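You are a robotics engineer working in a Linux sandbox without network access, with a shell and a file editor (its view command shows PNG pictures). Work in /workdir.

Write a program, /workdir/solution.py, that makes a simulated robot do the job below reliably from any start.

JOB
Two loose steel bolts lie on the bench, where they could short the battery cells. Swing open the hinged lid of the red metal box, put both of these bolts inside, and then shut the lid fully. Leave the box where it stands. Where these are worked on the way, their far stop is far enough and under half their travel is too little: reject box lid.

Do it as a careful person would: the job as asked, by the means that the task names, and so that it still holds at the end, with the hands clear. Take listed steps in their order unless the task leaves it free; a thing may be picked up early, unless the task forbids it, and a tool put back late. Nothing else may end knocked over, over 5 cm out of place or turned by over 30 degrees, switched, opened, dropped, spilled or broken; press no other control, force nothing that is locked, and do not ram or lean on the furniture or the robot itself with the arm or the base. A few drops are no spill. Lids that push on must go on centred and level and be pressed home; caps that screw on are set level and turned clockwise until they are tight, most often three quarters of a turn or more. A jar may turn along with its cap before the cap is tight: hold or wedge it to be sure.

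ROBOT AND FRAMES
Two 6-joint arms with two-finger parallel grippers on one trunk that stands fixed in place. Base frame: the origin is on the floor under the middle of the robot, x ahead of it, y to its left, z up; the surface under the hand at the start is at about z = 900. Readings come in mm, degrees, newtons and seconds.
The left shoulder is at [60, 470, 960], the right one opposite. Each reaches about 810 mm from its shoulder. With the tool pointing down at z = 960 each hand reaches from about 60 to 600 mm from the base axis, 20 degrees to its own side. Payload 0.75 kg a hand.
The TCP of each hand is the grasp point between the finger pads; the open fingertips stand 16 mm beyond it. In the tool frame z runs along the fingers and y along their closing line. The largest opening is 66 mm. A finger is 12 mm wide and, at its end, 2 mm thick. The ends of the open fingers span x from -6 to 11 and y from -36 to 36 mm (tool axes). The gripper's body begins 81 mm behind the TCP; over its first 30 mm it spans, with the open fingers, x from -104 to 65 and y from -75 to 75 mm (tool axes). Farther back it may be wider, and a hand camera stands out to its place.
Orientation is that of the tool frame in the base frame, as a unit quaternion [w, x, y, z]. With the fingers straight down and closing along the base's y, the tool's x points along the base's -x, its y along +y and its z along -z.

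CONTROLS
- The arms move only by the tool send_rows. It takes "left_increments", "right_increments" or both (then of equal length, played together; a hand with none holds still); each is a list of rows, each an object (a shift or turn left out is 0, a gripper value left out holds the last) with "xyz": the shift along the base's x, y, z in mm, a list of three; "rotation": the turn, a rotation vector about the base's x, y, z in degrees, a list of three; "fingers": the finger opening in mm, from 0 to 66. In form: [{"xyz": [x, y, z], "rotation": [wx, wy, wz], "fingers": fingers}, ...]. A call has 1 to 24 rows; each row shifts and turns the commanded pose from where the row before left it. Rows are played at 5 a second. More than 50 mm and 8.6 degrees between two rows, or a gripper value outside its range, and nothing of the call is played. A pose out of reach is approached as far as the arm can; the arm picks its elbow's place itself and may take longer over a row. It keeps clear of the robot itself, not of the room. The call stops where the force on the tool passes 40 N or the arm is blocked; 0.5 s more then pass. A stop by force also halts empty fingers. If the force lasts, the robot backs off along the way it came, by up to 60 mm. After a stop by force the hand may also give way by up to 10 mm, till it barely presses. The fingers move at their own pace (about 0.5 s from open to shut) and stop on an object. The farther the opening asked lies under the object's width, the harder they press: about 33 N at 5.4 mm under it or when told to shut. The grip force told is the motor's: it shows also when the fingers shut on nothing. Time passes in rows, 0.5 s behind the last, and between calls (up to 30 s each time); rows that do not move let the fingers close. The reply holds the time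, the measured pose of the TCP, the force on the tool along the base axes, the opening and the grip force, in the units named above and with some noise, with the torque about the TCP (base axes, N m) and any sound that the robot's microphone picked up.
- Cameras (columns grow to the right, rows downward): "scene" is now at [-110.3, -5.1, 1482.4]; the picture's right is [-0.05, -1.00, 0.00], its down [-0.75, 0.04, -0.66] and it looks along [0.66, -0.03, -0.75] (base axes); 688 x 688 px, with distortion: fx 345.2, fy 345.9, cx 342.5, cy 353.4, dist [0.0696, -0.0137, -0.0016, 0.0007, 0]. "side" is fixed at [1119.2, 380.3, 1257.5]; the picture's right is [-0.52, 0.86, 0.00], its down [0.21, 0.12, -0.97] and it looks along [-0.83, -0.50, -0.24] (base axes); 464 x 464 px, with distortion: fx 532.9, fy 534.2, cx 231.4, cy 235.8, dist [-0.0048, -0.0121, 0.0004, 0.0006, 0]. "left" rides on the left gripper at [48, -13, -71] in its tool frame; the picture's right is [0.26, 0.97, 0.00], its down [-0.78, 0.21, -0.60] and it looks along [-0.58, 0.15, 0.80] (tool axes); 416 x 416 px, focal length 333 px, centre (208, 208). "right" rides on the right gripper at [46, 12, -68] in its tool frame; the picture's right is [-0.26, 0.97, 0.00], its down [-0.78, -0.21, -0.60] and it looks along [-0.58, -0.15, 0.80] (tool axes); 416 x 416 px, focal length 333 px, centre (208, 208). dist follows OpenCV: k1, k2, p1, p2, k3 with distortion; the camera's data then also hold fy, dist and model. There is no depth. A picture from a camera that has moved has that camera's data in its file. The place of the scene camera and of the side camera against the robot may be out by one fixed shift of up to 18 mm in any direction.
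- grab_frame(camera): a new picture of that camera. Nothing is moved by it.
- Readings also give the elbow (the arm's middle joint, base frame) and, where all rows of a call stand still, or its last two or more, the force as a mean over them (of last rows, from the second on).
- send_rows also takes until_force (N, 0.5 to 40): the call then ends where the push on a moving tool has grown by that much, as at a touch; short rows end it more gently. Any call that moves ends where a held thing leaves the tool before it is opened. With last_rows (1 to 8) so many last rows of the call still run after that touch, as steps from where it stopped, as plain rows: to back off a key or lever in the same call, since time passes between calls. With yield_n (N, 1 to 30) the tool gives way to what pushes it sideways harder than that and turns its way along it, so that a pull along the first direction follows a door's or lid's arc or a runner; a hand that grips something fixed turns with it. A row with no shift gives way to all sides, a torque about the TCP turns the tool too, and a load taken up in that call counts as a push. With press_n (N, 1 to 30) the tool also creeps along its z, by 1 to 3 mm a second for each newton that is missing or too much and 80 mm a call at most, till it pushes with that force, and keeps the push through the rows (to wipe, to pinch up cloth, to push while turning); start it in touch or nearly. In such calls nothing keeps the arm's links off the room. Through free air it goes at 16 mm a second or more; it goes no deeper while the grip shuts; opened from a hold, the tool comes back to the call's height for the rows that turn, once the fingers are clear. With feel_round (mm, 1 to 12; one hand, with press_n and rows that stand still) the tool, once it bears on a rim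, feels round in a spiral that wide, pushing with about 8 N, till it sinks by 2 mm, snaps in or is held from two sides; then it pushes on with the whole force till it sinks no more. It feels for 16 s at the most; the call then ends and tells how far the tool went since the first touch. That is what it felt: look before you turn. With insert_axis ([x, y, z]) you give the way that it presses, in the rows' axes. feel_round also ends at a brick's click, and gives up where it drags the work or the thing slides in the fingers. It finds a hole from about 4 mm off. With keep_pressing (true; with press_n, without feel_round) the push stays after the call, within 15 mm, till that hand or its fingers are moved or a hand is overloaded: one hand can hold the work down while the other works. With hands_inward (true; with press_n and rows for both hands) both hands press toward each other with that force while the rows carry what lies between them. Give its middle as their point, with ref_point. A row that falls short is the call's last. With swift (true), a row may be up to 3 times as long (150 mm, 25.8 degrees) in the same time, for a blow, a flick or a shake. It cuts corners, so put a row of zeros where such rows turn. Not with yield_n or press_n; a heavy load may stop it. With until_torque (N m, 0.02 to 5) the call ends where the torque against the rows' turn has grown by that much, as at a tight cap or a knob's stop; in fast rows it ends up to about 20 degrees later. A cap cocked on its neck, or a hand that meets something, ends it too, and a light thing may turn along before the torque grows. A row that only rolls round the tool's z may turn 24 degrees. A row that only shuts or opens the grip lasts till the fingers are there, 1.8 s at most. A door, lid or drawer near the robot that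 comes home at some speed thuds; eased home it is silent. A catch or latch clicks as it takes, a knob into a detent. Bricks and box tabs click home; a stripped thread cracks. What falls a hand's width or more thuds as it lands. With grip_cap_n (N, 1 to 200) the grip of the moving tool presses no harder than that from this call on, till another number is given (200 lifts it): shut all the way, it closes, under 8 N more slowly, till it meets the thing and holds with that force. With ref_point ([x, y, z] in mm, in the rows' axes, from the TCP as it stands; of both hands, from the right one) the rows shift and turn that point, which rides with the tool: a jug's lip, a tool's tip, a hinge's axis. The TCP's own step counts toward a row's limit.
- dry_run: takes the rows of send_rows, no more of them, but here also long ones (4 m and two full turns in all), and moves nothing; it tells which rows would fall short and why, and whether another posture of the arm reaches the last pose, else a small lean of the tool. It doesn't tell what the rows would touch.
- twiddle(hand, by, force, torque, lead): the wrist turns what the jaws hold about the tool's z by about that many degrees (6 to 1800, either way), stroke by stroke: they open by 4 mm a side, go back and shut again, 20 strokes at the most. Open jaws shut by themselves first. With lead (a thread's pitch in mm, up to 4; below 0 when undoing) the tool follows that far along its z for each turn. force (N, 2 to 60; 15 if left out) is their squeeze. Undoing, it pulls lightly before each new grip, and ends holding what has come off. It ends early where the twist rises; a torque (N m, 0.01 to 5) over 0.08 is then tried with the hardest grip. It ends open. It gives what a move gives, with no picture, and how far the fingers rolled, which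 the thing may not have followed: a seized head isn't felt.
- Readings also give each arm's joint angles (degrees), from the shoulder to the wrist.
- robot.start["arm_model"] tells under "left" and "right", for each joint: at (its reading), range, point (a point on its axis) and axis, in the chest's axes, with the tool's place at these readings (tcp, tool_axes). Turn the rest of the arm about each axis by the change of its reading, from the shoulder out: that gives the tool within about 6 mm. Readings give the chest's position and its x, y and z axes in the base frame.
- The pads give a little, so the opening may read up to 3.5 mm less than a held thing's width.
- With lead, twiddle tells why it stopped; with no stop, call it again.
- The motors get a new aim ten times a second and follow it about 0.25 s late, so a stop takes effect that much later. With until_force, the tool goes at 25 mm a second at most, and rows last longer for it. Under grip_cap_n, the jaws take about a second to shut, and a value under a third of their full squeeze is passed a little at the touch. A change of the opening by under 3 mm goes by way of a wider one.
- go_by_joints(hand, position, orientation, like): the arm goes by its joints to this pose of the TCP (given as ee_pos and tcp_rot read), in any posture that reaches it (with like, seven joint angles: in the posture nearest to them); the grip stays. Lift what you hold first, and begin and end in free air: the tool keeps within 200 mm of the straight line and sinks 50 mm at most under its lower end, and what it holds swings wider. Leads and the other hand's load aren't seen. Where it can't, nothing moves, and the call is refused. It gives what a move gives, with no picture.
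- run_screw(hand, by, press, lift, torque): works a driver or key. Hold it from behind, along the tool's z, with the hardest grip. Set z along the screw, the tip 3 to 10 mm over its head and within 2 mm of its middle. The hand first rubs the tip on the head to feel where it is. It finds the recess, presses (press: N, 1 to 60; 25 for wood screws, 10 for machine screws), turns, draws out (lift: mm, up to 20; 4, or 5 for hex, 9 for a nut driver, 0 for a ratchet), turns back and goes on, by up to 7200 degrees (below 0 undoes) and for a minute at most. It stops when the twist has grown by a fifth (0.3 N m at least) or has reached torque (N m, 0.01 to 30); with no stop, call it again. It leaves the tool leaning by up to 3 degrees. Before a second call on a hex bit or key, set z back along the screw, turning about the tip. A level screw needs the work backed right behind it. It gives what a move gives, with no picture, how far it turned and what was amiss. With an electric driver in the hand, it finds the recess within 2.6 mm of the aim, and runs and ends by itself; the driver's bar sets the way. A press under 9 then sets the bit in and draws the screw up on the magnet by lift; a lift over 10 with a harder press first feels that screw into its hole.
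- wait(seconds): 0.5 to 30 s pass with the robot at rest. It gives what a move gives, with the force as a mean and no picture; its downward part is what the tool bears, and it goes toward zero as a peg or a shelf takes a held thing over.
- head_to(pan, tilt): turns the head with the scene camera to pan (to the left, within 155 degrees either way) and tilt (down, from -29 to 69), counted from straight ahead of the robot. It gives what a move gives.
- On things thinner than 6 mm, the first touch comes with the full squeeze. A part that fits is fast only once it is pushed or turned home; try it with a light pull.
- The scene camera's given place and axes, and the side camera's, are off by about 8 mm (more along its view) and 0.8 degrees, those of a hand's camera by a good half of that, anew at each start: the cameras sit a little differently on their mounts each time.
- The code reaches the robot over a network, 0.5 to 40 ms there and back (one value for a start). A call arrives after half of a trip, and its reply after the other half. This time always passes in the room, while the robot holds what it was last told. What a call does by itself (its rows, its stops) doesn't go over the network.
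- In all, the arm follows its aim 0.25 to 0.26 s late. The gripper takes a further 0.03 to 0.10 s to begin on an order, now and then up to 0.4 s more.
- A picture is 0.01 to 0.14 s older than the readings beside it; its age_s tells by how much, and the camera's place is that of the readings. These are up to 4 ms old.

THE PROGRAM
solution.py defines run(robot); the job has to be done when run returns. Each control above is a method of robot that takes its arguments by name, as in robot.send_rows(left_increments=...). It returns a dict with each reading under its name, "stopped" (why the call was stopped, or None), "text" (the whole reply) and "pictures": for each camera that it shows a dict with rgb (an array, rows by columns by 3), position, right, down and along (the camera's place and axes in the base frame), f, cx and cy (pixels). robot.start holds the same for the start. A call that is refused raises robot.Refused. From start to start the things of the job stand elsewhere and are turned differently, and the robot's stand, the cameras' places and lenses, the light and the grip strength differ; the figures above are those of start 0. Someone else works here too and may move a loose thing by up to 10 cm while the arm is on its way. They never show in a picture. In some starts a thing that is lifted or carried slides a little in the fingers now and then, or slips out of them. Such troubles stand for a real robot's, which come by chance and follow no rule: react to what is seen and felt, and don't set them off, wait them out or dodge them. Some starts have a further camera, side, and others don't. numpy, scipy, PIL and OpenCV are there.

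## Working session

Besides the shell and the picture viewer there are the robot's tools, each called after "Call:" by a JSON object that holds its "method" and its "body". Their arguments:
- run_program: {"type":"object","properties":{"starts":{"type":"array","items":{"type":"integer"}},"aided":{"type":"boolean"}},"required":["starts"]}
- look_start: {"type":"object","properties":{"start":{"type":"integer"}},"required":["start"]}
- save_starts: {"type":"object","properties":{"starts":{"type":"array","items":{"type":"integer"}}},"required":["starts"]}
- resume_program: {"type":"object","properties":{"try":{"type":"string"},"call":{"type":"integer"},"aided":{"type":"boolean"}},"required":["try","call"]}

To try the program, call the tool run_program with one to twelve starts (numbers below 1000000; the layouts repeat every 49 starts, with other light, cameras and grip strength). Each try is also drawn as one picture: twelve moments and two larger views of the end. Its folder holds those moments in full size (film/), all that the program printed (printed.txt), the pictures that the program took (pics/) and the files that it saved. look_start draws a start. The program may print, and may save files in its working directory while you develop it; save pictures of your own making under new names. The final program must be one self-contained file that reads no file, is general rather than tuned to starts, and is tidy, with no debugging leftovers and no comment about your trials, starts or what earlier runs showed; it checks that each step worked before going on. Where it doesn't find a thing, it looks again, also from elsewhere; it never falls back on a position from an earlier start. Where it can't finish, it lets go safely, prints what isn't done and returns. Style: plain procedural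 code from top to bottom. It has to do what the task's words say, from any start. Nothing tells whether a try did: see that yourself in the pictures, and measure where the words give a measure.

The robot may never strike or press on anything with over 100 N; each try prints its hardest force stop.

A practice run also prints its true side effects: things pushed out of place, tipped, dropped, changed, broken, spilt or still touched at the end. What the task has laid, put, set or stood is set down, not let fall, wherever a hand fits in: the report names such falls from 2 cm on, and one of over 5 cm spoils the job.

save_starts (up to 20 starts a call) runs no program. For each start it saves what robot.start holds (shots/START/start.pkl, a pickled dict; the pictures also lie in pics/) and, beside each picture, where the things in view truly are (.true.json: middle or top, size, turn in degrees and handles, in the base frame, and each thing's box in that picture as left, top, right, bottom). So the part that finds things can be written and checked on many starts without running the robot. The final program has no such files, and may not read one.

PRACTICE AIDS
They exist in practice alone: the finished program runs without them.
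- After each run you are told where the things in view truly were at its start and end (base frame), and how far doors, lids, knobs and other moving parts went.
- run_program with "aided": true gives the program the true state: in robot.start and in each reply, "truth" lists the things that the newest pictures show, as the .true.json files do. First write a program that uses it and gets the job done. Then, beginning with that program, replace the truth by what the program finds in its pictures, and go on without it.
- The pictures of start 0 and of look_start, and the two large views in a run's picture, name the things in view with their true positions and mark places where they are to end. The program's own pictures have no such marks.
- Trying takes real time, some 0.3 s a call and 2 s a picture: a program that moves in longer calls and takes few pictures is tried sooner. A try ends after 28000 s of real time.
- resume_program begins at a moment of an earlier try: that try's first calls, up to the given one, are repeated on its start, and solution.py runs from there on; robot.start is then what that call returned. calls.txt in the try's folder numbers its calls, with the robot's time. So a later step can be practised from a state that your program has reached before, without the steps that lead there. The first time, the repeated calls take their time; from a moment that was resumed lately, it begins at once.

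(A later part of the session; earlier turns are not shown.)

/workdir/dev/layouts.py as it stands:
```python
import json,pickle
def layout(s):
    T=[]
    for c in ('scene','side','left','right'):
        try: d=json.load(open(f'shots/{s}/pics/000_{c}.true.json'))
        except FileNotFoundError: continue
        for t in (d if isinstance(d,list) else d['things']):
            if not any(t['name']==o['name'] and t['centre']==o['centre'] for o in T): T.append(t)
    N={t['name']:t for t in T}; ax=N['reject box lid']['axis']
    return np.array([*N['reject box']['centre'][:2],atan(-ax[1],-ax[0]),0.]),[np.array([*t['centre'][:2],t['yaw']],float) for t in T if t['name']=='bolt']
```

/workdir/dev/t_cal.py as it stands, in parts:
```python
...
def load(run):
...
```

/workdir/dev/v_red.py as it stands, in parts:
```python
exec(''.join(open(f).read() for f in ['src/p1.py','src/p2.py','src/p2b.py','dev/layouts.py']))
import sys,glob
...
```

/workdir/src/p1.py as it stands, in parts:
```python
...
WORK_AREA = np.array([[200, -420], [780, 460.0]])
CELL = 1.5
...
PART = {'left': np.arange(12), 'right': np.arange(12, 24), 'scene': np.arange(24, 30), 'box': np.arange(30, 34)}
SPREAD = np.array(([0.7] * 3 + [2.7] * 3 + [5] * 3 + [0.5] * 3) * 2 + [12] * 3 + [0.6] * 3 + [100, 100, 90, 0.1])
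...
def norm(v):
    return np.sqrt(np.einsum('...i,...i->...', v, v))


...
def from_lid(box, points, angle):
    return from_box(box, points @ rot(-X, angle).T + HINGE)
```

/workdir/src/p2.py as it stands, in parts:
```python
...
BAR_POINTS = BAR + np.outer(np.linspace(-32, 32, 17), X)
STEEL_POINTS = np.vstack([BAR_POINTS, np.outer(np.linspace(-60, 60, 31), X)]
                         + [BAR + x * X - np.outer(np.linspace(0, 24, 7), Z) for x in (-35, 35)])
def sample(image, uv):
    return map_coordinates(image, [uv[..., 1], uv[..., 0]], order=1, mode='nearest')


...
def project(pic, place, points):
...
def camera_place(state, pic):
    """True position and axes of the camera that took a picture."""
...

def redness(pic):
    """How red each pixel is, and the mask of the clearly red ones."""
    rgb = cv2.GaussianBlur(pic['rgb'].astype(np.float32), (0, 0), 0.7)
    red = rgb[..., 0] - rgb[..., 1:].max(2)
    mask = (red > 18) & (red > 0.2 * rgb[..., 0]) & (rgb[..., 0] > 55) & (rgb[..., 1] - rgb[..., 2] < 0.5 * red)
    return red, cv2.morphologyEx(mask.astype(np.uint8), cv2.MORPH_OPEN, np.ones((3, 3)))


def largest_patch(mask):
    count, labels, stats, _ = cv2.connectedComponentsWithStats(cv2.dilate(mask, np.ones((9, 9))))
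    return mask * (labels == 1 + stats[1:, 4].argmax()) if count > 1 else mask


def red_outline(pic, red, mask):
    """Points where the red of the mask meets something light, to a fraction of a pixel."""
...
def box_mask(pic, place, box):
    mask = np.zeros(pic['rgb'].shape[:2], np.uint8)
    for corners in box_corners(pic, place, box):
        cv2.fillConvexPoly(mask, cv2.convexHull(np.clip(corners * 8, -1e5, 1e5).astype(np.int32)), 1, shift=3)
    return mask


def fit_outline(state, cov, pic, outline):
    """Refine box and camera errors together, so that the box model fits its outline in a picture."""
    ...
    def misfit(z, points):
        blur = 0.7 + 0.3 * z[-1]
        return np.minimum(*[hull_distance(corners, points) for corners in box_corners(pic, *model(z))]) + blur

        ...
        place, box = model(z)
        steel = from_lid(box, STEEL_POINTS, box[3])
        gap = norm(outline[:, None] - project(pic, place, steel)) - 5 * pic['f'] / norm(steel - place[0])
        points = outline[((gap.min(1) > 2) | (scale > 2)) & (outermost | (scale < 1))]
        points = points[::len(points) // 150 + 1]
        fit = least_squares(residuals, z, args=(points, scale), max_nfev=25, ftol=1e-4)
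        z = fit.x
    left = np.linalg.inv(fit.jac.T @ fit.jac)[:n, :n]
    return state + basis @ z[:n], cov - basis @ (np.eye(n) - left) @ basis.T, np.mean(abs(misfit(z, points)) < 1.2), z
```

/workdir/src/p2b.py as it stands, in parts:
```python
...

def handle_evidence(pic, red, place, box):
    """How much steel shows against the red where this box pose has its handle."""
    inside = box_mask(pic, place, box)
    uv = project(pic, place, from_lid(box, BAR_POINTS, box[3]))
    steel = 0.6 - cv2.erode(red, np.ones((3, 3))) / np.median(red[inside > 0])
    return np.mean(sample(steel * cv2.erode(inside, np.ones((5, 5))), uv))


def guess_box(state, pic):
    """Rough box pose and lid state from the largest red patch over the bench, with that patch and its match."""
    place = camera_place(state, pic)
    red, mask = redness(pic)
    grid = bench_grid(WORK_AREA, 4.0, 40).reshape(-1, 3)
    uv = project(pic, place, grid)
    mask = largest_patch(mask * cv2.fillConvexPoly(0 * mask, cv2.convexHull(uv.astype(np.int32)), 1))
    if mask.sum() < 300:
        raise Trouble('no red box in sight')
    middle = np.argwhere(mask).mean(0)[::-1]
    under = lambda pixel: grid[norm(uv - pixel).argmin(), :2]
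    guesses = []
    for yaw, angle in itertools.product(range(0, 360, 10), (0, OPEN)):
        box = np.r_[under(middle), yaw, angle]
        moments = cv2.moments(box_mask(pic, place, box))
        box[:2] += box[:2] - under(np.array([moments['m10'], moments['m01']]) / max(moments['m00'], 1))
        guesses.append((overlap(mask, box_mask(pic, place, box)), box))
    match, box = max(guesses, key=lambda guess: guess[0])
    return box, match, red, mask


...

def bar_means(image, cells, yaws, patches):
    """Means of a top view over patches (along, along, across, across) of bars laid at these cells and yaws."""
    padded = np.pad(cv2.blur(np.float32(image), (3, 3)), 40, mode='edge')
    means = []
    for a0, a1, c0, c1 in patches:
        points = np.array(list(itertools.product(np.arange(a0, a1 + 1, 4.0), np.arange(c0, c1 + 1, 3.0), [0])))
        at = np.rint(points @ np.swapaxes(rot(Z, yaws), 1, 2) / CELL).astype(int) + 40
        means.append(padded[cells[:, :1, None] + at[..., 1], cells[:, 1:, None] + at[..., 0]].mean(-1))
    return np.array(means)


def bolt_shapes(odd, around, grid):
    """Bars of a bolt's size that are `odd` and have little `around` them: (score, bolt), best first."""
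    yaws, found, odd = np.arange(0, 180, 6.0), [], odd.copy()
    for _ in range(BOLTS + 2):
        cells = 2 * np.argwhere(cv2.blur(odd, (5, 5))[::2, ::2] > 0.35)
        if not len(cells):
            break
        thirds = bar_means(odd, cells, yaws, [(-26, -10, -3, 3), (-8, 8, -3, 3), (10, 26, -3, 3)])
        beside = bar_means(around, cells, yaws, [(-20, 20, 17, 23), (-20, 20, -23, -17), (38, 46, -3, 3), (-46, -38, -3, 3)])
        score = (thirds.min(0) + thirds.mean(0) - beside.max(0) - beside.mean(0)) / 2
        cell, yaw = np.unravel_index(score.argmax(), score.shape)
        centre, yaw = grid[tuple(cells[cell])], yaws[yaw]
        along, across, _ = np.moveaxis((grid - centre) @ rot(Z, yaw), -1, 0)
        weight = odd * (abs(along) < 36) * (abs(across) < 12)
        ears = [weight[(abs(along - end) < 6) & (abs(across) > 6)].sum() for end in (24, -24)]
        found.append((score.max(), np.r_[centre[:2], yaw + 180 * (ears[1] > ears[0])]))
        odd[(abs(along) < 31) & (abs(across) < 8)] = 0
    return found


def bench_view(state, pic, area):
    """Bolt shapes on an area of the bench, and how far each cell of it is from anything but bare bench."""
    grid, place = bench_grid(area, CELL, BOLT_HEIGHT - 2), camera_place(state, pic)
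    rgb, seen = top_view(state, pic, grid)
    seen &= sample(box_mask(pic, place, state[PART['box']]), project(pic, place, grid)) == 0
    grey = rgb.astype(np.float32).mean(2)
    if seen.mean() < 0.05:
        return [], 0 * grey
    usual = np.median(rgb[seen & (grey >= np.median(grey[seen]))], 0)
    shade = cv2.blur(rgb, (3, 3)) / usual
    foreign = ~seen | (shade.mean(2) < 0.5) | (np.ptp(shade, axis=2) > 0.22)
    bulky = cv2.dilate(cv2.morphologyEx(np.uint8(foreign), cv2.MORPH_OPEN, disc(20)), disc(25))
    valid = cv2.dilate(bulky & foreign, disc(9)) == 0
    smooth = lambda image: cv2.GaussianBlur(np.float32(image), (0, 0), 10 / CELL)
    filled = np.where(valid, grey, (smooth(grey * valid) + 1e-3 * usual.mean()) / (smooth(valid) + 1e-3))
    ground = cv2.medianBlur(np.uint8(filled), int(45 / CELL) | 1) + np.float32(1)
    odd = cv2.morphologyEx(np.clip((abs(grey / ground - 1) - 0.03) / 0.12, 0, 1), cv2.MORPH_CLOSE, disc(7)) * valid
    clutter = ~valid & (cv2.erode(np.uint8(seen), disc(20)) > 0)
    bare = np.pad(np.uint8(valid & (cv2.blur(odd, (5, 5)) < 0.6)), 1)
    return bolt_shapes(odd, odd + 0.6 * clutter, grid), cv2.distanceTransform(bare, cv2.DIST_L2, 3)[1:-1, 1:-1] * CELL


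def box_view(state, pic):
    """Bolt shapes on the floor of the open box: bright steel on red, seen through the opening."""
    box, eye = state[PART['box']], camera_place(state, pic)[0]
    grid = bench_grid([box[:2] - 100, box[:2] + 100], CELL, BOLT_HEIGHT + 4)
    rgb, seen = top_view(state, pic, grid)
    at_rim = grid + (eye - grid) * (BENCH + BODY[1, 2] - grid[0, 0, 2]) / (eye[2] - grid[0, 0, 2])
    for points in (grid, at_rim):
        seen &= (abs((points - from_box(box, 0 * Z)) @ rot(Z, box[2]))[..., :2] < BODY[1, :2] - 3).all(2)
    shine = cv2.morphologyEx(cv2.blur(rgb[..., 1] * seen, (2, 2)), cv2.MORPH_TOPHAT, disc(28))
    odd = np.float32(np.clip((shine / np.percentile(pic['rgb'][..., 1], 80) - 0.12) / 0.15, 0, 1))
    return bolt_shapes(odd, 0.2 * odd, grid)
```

View /workdir/my/red.png

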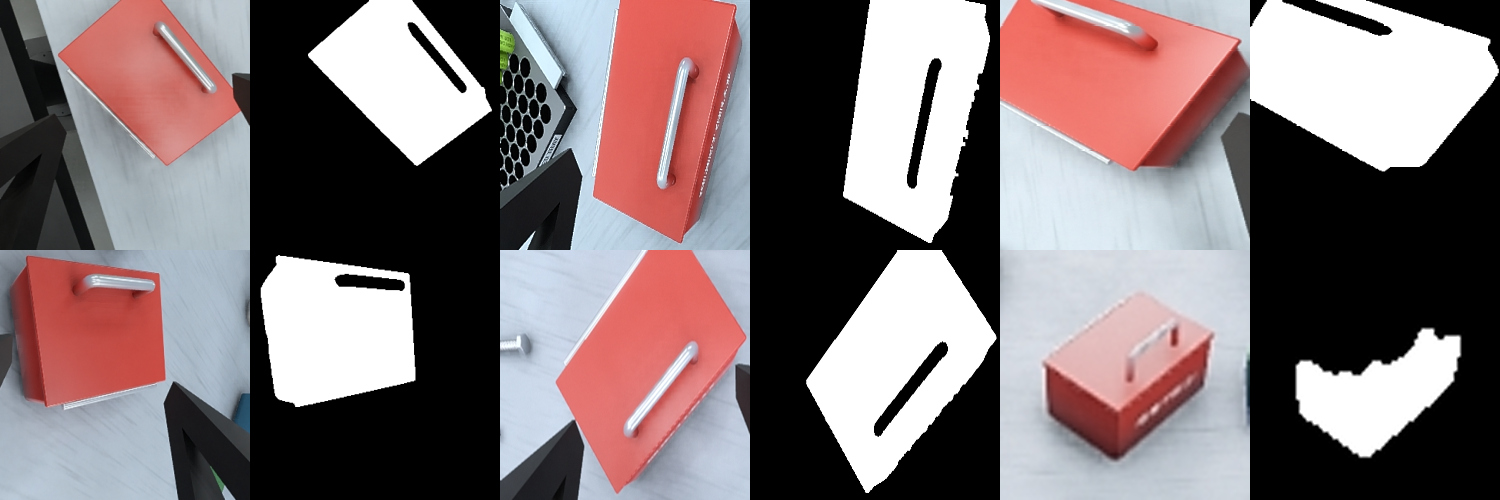

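```bash
cd /workdir && grep -vE "^(left|right|chest|head|time|plan_pick|plan_lid|plan_stow|stopped|fit)" runs/009_start34/detail.txt | cut -c1-200 | sed -n 14,62p
```

```text
  47 t126.2 r n8 p[ 515 -168 1020] err[1.4 2.2 -1.6] q[  29   11   98   31   26 -135] F[16  9  1] w54.9 g0.0 lid-0 olt[566, 106, 909]102 box[581, -93, 930]-35 olt[487, 131, 909]-109
  48 t127.7 r n5 p[ 525 -156  985] err[-0.0 1.6 -3.0] q[  30   16   96   32   24 -136] F[-14  -9  -2] w54.9 g0.0 lid-0 olt[566, 106, 909]102 box[581, -93, 930]-35 olt[487, 131, 909]-109
  49 t128.8 r n3 p[ 525 -156  986] err[0.1 1.6 -1.9] q[  30   16   96   31   24 -135] F[12  8 -5] w54.9 g0.1 lid-0 olt[566, 106, 909]102 box[581, -93, 930]-35 olt[487, 131, 909]-109
  50 t130.8 r n7 p[ 531 -149  962] err[-1.0 1.2 -2.0] q[  30   20   94   32   23 -136] F[-14  -8   1] w54.9 g0.1 lid-0 olt[566, 106, 909]102 box[581, -93, 930]-35 olt[487, 131, 909]-109
  53 t145.8 r n67 p[ 610  -28 1034] err[-0.7 0.5 5.3] q[ 42  46  36 -15  48 -87] F[-17 -17  -3] w64.0 g0.6 lid104 olt[566, 106, 909]102 box[585, -88, 930]-36 olt[487, 131, 909]-109
  54 t148.3 r n10 p[ 584  -44 1083] err[0.7 0.3 -1.9] q[ 43  35  48 -16  45 -86] F[25 24  8] w63.9 g0.1 lid105 olt[566, 106, 909]102 box[585, -88, 930]-36 olt[487, 131, 909]-109
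  55 t153.1 r n20 p[ 299 -467 1163] err[0.8 3.1 1.0] q[  0 -20  90   0 109   1] F[12  2  9] w63.9 g0.2 lid105 olt[566, 106, 909]102 box[585, -88, 930]-36 olt[487, 131, 909]-109
bolts scene [(0.95, [476, 129, 78]), (0.89, [554, 102, 96]), (0.67, [263, 24, 114]), (0.67, [266, -234, 72])] lid105 olt[566, 106, 909]102 box[585, -88, 930]-36 olt[487, 131, 909]-109
bolts scene [(0.95, [476, 129, 78]), (0.89, [554, 105, 282]), (0.69, [266, -234, 72]), (0.67, [263, 27, 114])] lid105 olt[566, 106, 909]102 box[585, -88, 930]-36 olt[487, 131, 909]-109
  58 t160.7 r n24 p[ 538 -122 1130] err[1.5 4.0 0.9] q[ 34  26  48   7  68 145] F[-2 -2  2] w63.9 g0.1 lid105 olt[566, 106, 909]102 box[585, -88, 930]-36 olt[487, 131, 909]-109
inside right [(0.14, [614, -149, 54]), (0.07, [557, -11, 48]), (0.05, [659, -89, 132])] lid105 olt[566, 106, 909]102 box[585, -88, 930]-36 olt[487, 131, 909]-109
  61 t184.6 r n14 p[ 267   15 1015] err[1.0 4.0 1.7] q[ 64  22  70  10  68 129] F[10 20  3] w63.9 g0.1 lid105 olt[566, 106, 909]102 box[585, -88, 930]-36 olt[487, 131, 909]-109
bolts right [(0.47, [285, 4, 114]), (0.12, [282, 37, 120]), (-0.06, [282, -14, 114]), (-0.09, [258, -50, 78])] lid105 olt[566, 106, 909]102 box[585, -88, 930]-36 olt[487, 131, 909]-109
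  64 t190.5 r n20 p[ 264    2 1008] err[0.0 2.0 0.7] q[62 29 60 14 85 15] F[-13 -20  -8] w63.9 g0.0 lid105 olt[566, 106, 909]102 box[585, -88, 930]-36 olt[487, 131, 909]-109
bolts right [(0.1, [234, 22, 276]), (0.03, [288, 73, 258]), (-0.04, [294, -32, 270]), (-0.11, [294, 136, 90])] lid105 olt[566, 106, 909]102 box[585, -88, 930]-36 olt[487, 131, 909]-109
  67 t196.1 r n19 p[ 297 -468 1161] err[-0.8 2.3 -0.0] q[  0 -20  91   0 109   0] F[12  2  9] w63.9 g0.1 lid105 olt[566, 106, 909]102 box[585, -88, 930]-36 olt[487, 131, 909]-109
bolts scene [(0.94, [476, 129, 78]), (0.89, [554, 105, 282]), (0.67, [263, 24, 114]), (0.67, [266, -234, 72])] lid105 olt[566, 106, 909]102 box[585, -88, 930]-36 olt[487, 131, 909]-109
  69 t202.5 r n22 p[ 538 -131 1126] err[0.2 2.2 -1.3] q[ 31  24  52  13  66 134] F[-20 -13 -10] w63.9 g0.1 lid105 olt[566, 106, 909]102 box[585, -88, 930]-36 olt[487, 131, 909]-109
inside right [(0.13, [617, -149, 42]), (0.07, [560, -14, 0]), (0.04, [662, -92, 132]), (0.03, [506, -77, 132])] lid105 olt[566, 106, 909]102 box[585, -88, 930]-36 olt[487, 131, 909]-109
  72 t221.4 r n14 p[ 257 -245 1018] err[2.7 4.8 2.3] q[ 48 -24 125   2  56 150] F[10  8  5] w63.9 g0.0 lid105 olt[566, 106, 909]102 box[585, -88, 930]-36 olt[487, 131, 909]-109
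bolts right [(0.85, [282, -332, 108]), (0.69, [285, -215, 72]), (0.62, [285, -269, 288]), (0.51, [282, -299, 108])] lid105 olt[566, 106, 909]102 box[585, -88, 930]-36 olt[487, 131, 909]-109
  75 t224.4 r n5 p[ 286 -217  983] err[1.3 2.4 -3.3] q[ 48 -11 119   0  55 156] F[ -8 -10  -5] w48.3 g0.0 lid105 olt[566, 106, 909]102 box[585, -88, 930]-36 olt[487, 131, 909]-109
  76 t226.8 r n9 p[ 285 -218  927] err[0.5 2.5 -2.1] q[ 49  -2 119   0  55 156] F[-8 -8 -2] w48.3 g0.2 lid105 olt[566, 106, 909]102 box[585, -88, 930]-36 olt[487, 131, 909]-109
  77 t227.9 r n3 p[ 284 -218  930] err[-0.2 2.1 1.1] q[ 48  -2 119   0  55 156] F[ 9 12 -3] w48.3 g0.0 lid105 olt[566, 106, 909]102 box[585, -88, 930]-36 olt[487, 131, 909]-109
  78 t229.6 r n5 p[ 283 -219  918] err[0.5 2.4 4.4] q[ 48   0 119   1  55 156] F[-8 -7 14] w48.0 g0.1 lid105 olt[566, 106, 909]102 box[585, -88, 930]-36 olt[487, 131, 909]-109
  79 t231.3 r n5 p[ 292 -222  917] err[8.8 -0.4 4.4] q[ 48   0 119   0  54 156] F[ 5 -2 13] w11.7 g4.4 lid105 olt[566, 106, 909]102 box[585, -88, 930]-36 olt[487, 131, 909]-109
  80 t233.0 r n5 p[ 284 -220  912] err[1.4 1.9 -1.6] q[ 48   1 119   1  55 156] F[1 0 5] w0.0 g20.4 lid105 olt[566, 106, 909]102 box[585, -88, 930]-36 olt[487, 131, 909]-109
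  81 t234.8 r n5 p[ 278 -218  912] err[-5.1 3.5 -1.5] q[ 49   1 119   2  56 156] F[-5  3 14] w26.3 g0.1 lid105 olt[566, 106, 909]102 box[585, -88, 930]-36 olt[487, 131, 909]-109
  82 t237.7 r n12 p[ 284 -218  988] err[-0.9 1.7 1.5] q[ 48 -12 119   1  55 156] F[ 9 10  2] w27.9 g0.1 lid105 olt[566, 106, 909]102 box[585, -88, 930]-36 olt[487, 131, 909]-109
  84 t244.0 r n25 p[ 298 -468 1163] err[-0.1 3.0 2.2] q[  1 -19  90   0 109   1] F[  2   2 -10] w27.9 g0.1 lid105 olt[566, 106, 909]102 box[585, -88, 930]-36 olt[487, 131, 909]-109
bolts scene [(0.94, [476, 129, 78]), (0.91, [554, 105, 282]), (0.7, [263, -237, 90]), (0.68, [263, 27, 114])] lid105 olt[566, 106, 909]102 box[585, -88, 930]-36 olt[487, 131, 909]-109
  86 t250.6 r n23 p[ 537 -126 1123] err[-0.8 2.4 0.3] q[ 33  24  53  10  65 141] F[-19 -13 -10] w66.1 g0.1 lid105 olt[566, 106, 909]102 box[585, -88, 930]-36 olt[487, 131, 909]-109
inside right [(0.14, [613, -148, 48]), (0.07, [556, -10, 48]), (0.05, [661, -91, 138])] lid105 olt[566, 106, 909]102 box[585, -88, 930]-36 olt[487, 131, 909]-109
  90 t271.4 r n31 p[ 258 -223 1019] err[0.6 4.5 1.3] q[ 59   0  99 -12  91 -54] F[10 14  2] w66.1 g0.0 lid105 olt[566, 106, 909]102 box[585, -88, 930]-36 olt[487, 131, 909]-109
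bolts right [(0.56, [288, -257, 108]), (0.48, [210, -128, 294]), (0.46, [288, -137, 288]), (0.44, [213, -260, 48])] lid105 olt[566, 106, 909]102 box[585, -88, 930]-36 olt[487, 131, 909]-109
  94 t280.8 r n22 p[ 264 -250 1015] err[0.7 4.0 -0.9] q[ 36 -16 118  18  69  77] F[-2 -1  4] w66.1 g0.0 lid105 olt[566, 106, 909]102 box[585, -88, 930]-36 olt[487, 131, 909]-109
bolts right [(0.01, [297, -167, 276]), (-0.0, [285, -347, 66]), (-0.12, [249, -239, 264]), (-0.13, [297, -248, 90])] lid105 olt[566, 106, 909]102 box[585, -88, 930]-36 olt[487, 131, 909]-109
  97 t285.4 r n14 p[ 297 -468 1161] err[-1.0 3.3 0.5] q[  1 -20  91   0 109   1] F[ 2  1 -9] w66.1 g0.1 lid105 olt[566, 106, 909]102 box[585, -88, 930]-36 olt[487, 131, 909]-109
bolts scene [(0.94, [476, 132, 78]), (0.9, [554, 105, 282]), (0.66, [266, -231, 72]), (0.65, [263, 30, 114])] lid105 olt[566, 106, 909]102 box[585, -88, 930]-36 olt[487, 131, 909]-109
  99 t292.1 r n23 p[ 537 -124 1122] err[-0.7 3.5 -1.5] q[ 33  25  51  10  66 140] F[-20 -13 -11] w66.1 g0.0 lid105 olt[566, 106, 909]102 box[585, -88, 930]-36 olt[487, 131, 909]-109
inside right [(0.15, [613, -148, 48]), (0.07, [556, -10, 48]), (0.04, [661, -91, 138])] lid105 olt[566, 106, 909]102 box[585, -88, 930]-36 olt[487, 131, 909]-109
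  102 t305.9 r n23 p[ 299 -469 1163] err[0.5 2.3 2.2] q[  0 -19  90   0 109   0] F[14  1  9] w66.1 g0.0 lid105 olt[566, 106, 909]102 box[585, -88, 930]-36 olt[487, 131, 909]-109
  104 t313.1 l n16 p[ 452  133 1003] err[1.1 -0.8 0.9] q[ 49  30  60 -22  85 -86] F[-13  15  -4] w66.0 g0.1 lid105 olt[566, 106, 909]102 box[585, -88, 930]-36 olt[487, 131, 909]-109
bolts left [(0.94, [486, 136, 78]), (0.92, [564, 106, 282]), (0.21, [585, 85, 156]), (0.07, [477, 130, 78])] lid105 olt[566, 106, 909]102 box[585, -88, 930]-36 olt[487, 131, 909]-109
  107 t317.5 l n8 p[488 129 993] err[2.0 -1.3 4.2] q[ 38  32  59   2  76 -68] F[-6  4 -1] w47.7 g0.0 lid105 olt[566, 106, 909]102 box[585, -88, 930]-36 olt[487, 131, 909]-109
  108 t319.8 l n9 p[489 129 935] err[3.7 -1.9 4.2] q[ 38  38  58   2  77 -68] F[-4  3  3] w47.7 g0.0 lid105 olt[566, 106, 909]102 box[585, -88, 930]-36 olt[487, 131, 909]-109
  109 t320.9 l n3 p[486 132 927] err[0.2 1.0 -2.9] q[ 38  38  60   2  77 -68] F[-2  2  1] w47.7 g0.0 lid105 olt[566, 106, 909]102 box[585, -88, 930]-36 olt[487, 131, 909]-109
  110 t322.1 l n3 p[485 129 931] err[-0.9 -2.0 0.7] q[ 38  38  59   2  77 -68] F[10 -7 -4] w47.7 g0.0 lid105 olt[566, 106, 909]102 box[585, -88, 930]-36 olt[487, 131, 909]-109
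  111 t323.6 l n5 p[486 129 922] err[1.2 -2.4 8.8] q[ 38  39  59   2  77 -68] F[-16  14   3] w48.2 g0.2 lid105 olt[566, 106, 909]102 box[585, -88, 930]-36 olt[487, 131, 909]-109
```

```bash
cd /workdir && python3 - <<'EOF'
import re
s=open('src/p2.py').read()
old=s[s.index('def redness(pic):'):s.index('def largest_patch')]
new='''def redness(pic):
    """How red each pixel is, and the mask of the clearly red ones and of those that glare makes pink."""
    rgb = cv2.GaussianBlur(pic['rgb'].astype(np.float32), (0, 0), 0.7)
    red = rgb[..., 0] - rgb[..., 1:].max(2)
    tint = rgb / np.median(rgb[rgb[..., 2] >= np.percentile(rgb[..., 2], 75)], 0)
    pink = (tint[..., 0] > 1) & (tint[..., 0] - tint[..., 1:].max(2) > 0.1 + 2 * abs(tint[..., 1] - tint[..., 2]))
    mask = (red > 18) & (red > 0.2 * rgb[..., 0]) & (rgb[..., 0] > 55) & (rgb[..., 1] - rgb[..., 2] < 0.5 * red)
    return red, cv2.morphologyEx(np.uint8(mask | pink), cv2.MORPH_OPEN, np.ones((3, 3)))


'''
s=s.replace(old,new)
s=s.replace("np.mean(abs(misfit(z, points)) < 1.2), z\n","np.mean(abs(misfit(z, points)) < 1.2)\n")
open('src/p2.py','w').write(s)
s=open('src/p2b.py').read()
old=s[s.index('def handle_evidence'):s.index('def guess_box')]
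new='''def handle_evidence(pic, mask, place, box):
    """How much steel shows against the red where this box pose has its handle."""
    inside = cv2.erode(box_mask(pic, place, box), np.ones((7, 7)), borderValue=0)
    steel = inside * (mask == 0) * (pic['rgb'][..., 1] > 90)
    return np.mean(sample(steel, project(pic, place, from_lid(box, BAR_POINTS, box[3]))))


'''
s=s.replace(old,new)
s=s.replace('''        beside = bar_means(around, cells, yaws, [(-20, 20, 17, 23), (-20, 20, -23, -17), (38, 46, -3, 3), (-46, -38, -3, 3)])
        score = (thirds.min(0) + thirds.mean(0) - beside.max(0) - beside.mean(0)) / 2
''','''        beside = np.array([bar_means(around, cells, yaws + half, HALF_RING) for half in (0, 180)])
        score = (thirds.min(0) + thirds.mean(0) - 0.7 * beside.max((0, 1)) - beside.mean((0, 1)) - beside.min(0).max(0)) / 2
''')
s=s.replace('''def bar_means(''','''HALF_RING = [(-36, -16, 18, 24), (-10, 10, 18, 24), (16, 36, 18, 24), (38, 46, 9, 15), (38, 46, -3, 3), (38, 46, -15, -9)]


def bar_means(''')
open('src/p2b.py','w').write(s)
EOF
cat > dev/t_bolts.py <<'EOF'
exec(''.join(open(f).read() for f in ['src/p1.py','src/p2.py','src/p2b.py','dev/layouts.py']))
import sys,glob,time
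np.set_printoptions(suppress=True,linewidth=220,formatter={'float':lambda x:f'{x:.0f}'})
pat=sys.argv[2] if len(sys.argv)>2 else '00[89]'
for f in sorted(glob.glob(f'runs/{pat}*/log.pkl'))[int(sys.argv[1])::2]:
    R={'scene':([],[]),'hand':([],[])}; last=None; heads=[]; t=time.time(); n=0
    for p in pickle.load(open(f,'rb'))[1]:
        pic=p['pic']; T=[t for t in p['truth'] if t['name']=='bolt']; B=np.array([[*t['centre'][:2],t['yaw']] for t in T]).reshape(-1,3)
        st=p.get('after',p['state'])
        if pic['name']=='scene':
            key=(B.round().tolist(),round(st[33]/50))
            if key==last: continue
            last=key; kind='scene'; F=bench_view(st,pic,WORK_AREA)[0]
        elif 'look_at_bolt' in p['by'] or 'hunt' in p['by']:
            e,a=camera_place(st,pic); ray=a@[0,-0.26,0.966]; c=(e+ray*(907-e[2])/ray[2])[:2]
            kind='hand'; F=bench_view(st,pic,[c-110,c+110])[0]
        else: continue
        n+=1; used=set()
        for sc,b in F:
            d=norm(B[:,:2]-b[:2]) if len(B) else np.array([999])
            if d.min()<32 and d.argmin() not in used:
                used.add(d.argmin()); R[kind][0].append(round(float(sc),2))
                if kind=='hand': heads.append(int((b[2]-B[d.argmin(),2]+90)%360-90))
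            else: R[kind][1].append((round(float(sc),2),p['n'],*b[:2].astype(int).tolist()))
    print(f[5:-8],*[f'{k} true {sorted(v[0])[:3]} false {sorted(v[1])[::-1][:2]}' for k,v in R.items()],heads)
EOF
cat dev/par.sh; bash dev/par.sh dev/t_bolts.py
```

```text
export OMP_NUM_THREADS=1 OPENBLAS_NUM_THREADS=1; python3 $1 0 > /tmp/a0 & python3 $1 1 > /tmp/a1; wait; sort -n -s /tmp/a0 /tmp/a1
008_start1 scene true [0.83, 0.84, 0.85] false [(0.49, 4, 554, 447), (0.48, 108, 542, 429)] hand true [] false [] []
008_start30 scene true [0.9, 0.91, 0.91] false [(0.55, 4, 626, 432), (0.5, 4, 545, 279)] hand true [] false [] []
009_start3 scene true [0.68, 0.92] false [(0.41, 4, 737, 339), (0.41, 4, 530, 123)] hand true [] false [] []
009_start44 scene true [0.96, 0.97] false [(0.35, 4, 770, 354), (0.35, 4, 509, 18)] hand true [] false [] []
009_start7 scene true [0.84, 0.94] false [(0.43, 4, 536, 387), (0.37, 4, 770, 288)] hand true [] false [] []
009_start34 scene true [0.88, 0.9, 0.9] false [(0.65, 220, 260, 36), (0.65, 127, 263, -234)] hand true [0.83, 0.95, 0.95] false [(0.56, 74, 276, -180), (0.51, 92, 287, -254)] [187, 192, -8, 180, 183]
009_start45 scene true [0.82, 0.89] false [(0.42, 4, 746, 18), (0.31, 4, 545, 54)] hand true [] false [] []
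009_start9 scene true [0.78, 0.91, 0.92] false [(0.65, 113, 266, -249), (0.63, 205, 263, -249)] hand true [0.87, 0.91, 0.94] false [(0.52, 183, 282, -188), (0.38, 124, 290, 14)] [186, 0, 180]
```

```bash
cd /workdir && python3 - <<'EOF'
s=open('src/p2b.py').read()
s=s.replace('''    seen &= sample(box_mask(pic, place, state[PART['box']]), project(pic, place, grid)) == 0
''','''    seen &= sample(box_cover(pic, place, state[PART['box']]), project(pic, place, grid)) == 0
''')
s=s.replace('''def guess_box(''','''def box_cover(pic, place, box):
    """The part of a picture that box and handle hide or blur."""
    handle = np.int32(np.clip(project(pic, place, from_lid(box, STEEL_POINTS, box[3])), -1e4, 1e4))
    return cv2.dilate(cv2.fillConvexPoly(box_mask(pic, place, box), cv2.convexHull(handle), 1), np.ones((3, 3)))


def guess_box(''')
s=s.replace("bare = np.pad(np.uint8(valid & (cv2.blur(odd, (5, 5)) < 0.6)), 1)","bare = np.pad(np.uint8(valid & (cv2.blur(odd, (5, 5)) < 0.6) & (shade.mean(2) > 0.72)), 1)")
s=s.replace('''def box_view(''','''def bench_top(room):
    """Outline of the bench within the work area: the hull of its largest bare part."""
    cells = np.argwhere(largest_patch(np.uint8(room > 30)))[:, ::-1]
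    return cv2.convexHull(np.float32(cells * CELL + WORK_AREA[0]))


def box_view(''')
open('src/p2b.py','w').write(s)
EOF
cat > dev/t_scene.py <<'EOF'
exec(''.join(open(f).read() for f in ['src/p1.py','src/p2.py','src/p2b.py','dev/layouts.py']))
import time,sys
np.set_printoptions(suppress=True,linewidth=220,formatter={'float':lambda x:f'{x:.0f}'})
for s in range(int(sys.argv[1]),49,2):
    box,bolts=layout(s); pic=dict(pickle.load(open(f'shots/{s}/start.pkl','rb'))['pictures']['scene'],name='scene'); t=time.time()
    st=np.zeros(34); b,m,red,mask=guess_box(st,pic); st[30:]=b
    st,cov,g=fit_outline(st,np.diag(SPREAD**2),pic,red_outline(pic,red,mask))
    d=st[30:]-box; d[2]=(d[2]+90)%180-90
    F,free=bench_view(st,pic,WORK_AREA); out=[]; top=bench_top(free)
    for sc,f in F[:4]:
        e=min((f-o-[*d[:2],0] for o in bolts),key=lambda e:norm(e[:2])); k=cv2.pointPolygonTest(top,f[:2].tolist(),True)
        if norm(e[:2])<30: out.append(f'{sc:.2f}+{k:.0f}')
        elif sc>0.4: out.append(f'{sc:.2f}{f[:2]}{k:.0f}')
    print(s,f'{m:.2f} {g:.2f}',d[:3],*out)
EOF
bash dev/par.sh dev/t_scene.py
```

```text
0 0.93 1.00 [-17 18 0] 0.94+154 0.43[770 18]-61 0.40[212 -42]-43 0.36+58
1 0.93 1.00 [3 10 1] 0.97+58 0.92+143 0.42[545 438]-36
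2 0.95 1.00 [1 16 0] 0.82+64 0.70+128 0.42[200 153]-52 0.36+115
3 0.89 1.00 [-9 13 0] 0.73+162 0.68+3
4 0.92 1.00 [-3 -1 0] 0.89+110 0.54+129 0.48[533 375]8 0.40[245 -93]-63
5 0.86 0.87 [-19 9 2] 0.93+152 0.89+117 0.58[566 189]53 0.46[533 393]-16
6 0.95 1.00 [-29 -12 -0] 0.46[533 378]3 0.44[206 459]-57 0.28+200
7 0.90 1.00 [-18 1 1] 0.94+147 0.87+75 0.71[629 126]26
8 0.85 1.00 [-7 16 -1] 0.92+86 0.92+153
9 0.92 1.00 [6 -23 0] 0.93+117 0.75+63 0.63[269 -261]-39 0.61[269 24]-42
10 0.92 1.00 [-5 -18 0] 0.74+155 0.50[596 195]61 0.47[602 414]-40 0.33+16
11 0.95 1.00 [3 -4 -0] 0.93+-35 0.91+-34
12 0.86 0.96 [12 -10 0] 0.86+75 0.59[659 -153]22 0.45+83
13 0.91 1.00 [-7 -4 -1] 0.94+144 0.93+33
14 0.90 1.00 [14 18 1] 0.84+89 0.47[548 393]36 0.24+77
15 0.89 1.00 [-0 3 -1] 0.77+84 0.44[683 -138]66
16 0.72 0.98 [-2 7 -0] 0.92+55 0.88+127 0.52[263 -237]-49 0.50[269 159]-48
17 0.88 1.00 [8 2 0] 0.94+89 0.45[656 381]-9 0.42[332 126]-44
18 0.85 0.97 [-0 -5 -0] 0.95+164 0.74+159 0.42[560 330]99
19 0.91 1.00 [-15 -14 -0] 0.88+182 0.88+106 0.55[560 138]157 0.42[542 -252]-128
20 0.95 0.99 [-14 -4 0] 0.94+62 0.91+186 0.65[257 -27]-40 0.44[575 372]57
21 0.93 1.00 [7 14 0] 0.86+165 0.72+181 0.43[275 15]-49 0.43[599 393]-20
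22 0.94 1.00 [-3 -2 -0] 0.90+109 0.73+214 0.47[533 420]9
23 0.86 1.00 [-2 -10 1] 0.98+128 0.45[410 -78]135
24 0.82 1.00 [-30 -12 -2] 0.63+62 0.50[494 168]86 0.47[209 -399]-39 0.41[527 -159]28
25 0.93 1.00 [5 -7 -1] 0.90+133 0.64+128
26 0.86 1.00 [-14 9 0] 0.95+128 0.80+122
27 0.92 1.00 [12 4 3] 0.94+177 0.48+196 0.43[551 390]39
28 0.94 1.00 [-19 -8 0] 0.79+11 0.52[569 417]-29 0.26+23
29 0.82 1.00 [-1 2 1] 0.94+69 0.84+152 0.48[533 432]-3
30 0.94 1.00 [-6 -6 0] 0.97+137 0.92+186 0.50[641 411]7 0.50[548 282]147
31 0.92 1.00 [-5 3 1] 0.68+166 0.52[275 -195]-34 0.51+153 0.50[266 27]-39
32 0.92 1.00 [-20 2 -1] 0.83+167 0.52+138 0.45[215 -420]-42 0.42[536 438]-45
33 0.92 1.00 [10 -3 -0] 0.95+80 0.83+154 0.46[572 390]39
34 0.73 0.97 [-13 3 2] 0.78+142 0.78+166 0.56[272 -177]-29 0.45[254 18]-45
35 0.82 1.00 [-12 14 0] 0.90+33 0.55+-66 0.47[533 390]-34 0.41[548 213]-26
36 0.89 1.00 [11 4 1] 0.96+31 0.46[599 258]58
37 0.84 0.93 [-1 10 0] 0.94+209 0.90+153 0.58[260 -291]-36 0.49[260 -12]-39
38 0.69 1.00 [-12 16 0] 0.90+127 0.32+114
39 0.87 1.00 [1 1 -0] 0.91+111 0.69+112
40 0.89 0.89 [-11 -18 0] 0.94+170 0.44[527 402]27 0.40[200 123]-44
41 0.78 1.00 [3 -10 0] 0.92+95 0.83+104 0.43[239 -54]-38 0.39+115
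42 0.82 1.00 [9 8 1] 0.95+159 0.58[593 -90]-1 0.53[557 225]48 0.43[548 435]-6
43 0.94 1.00 [-29 3 1] 0.85+129 0.76+63 0.49[521 435]-18
44 0.86 0.98 [-6 19 -0] 0.97+20 0.36+182
45 0.94 1.00 [8 9 -1] 0.92+86 0.47[548 234]63 0.44[329 -72]-51
46 0.86 1.00 [4 -9 0] 0.92+7 0.88+94
47 0.84 0.84 [-17 8 3] 0.89+149 0.85+-30 0.33+-42
48 0.94 1.00 [12 -5 -0] 0.97+117 0.96+141
```

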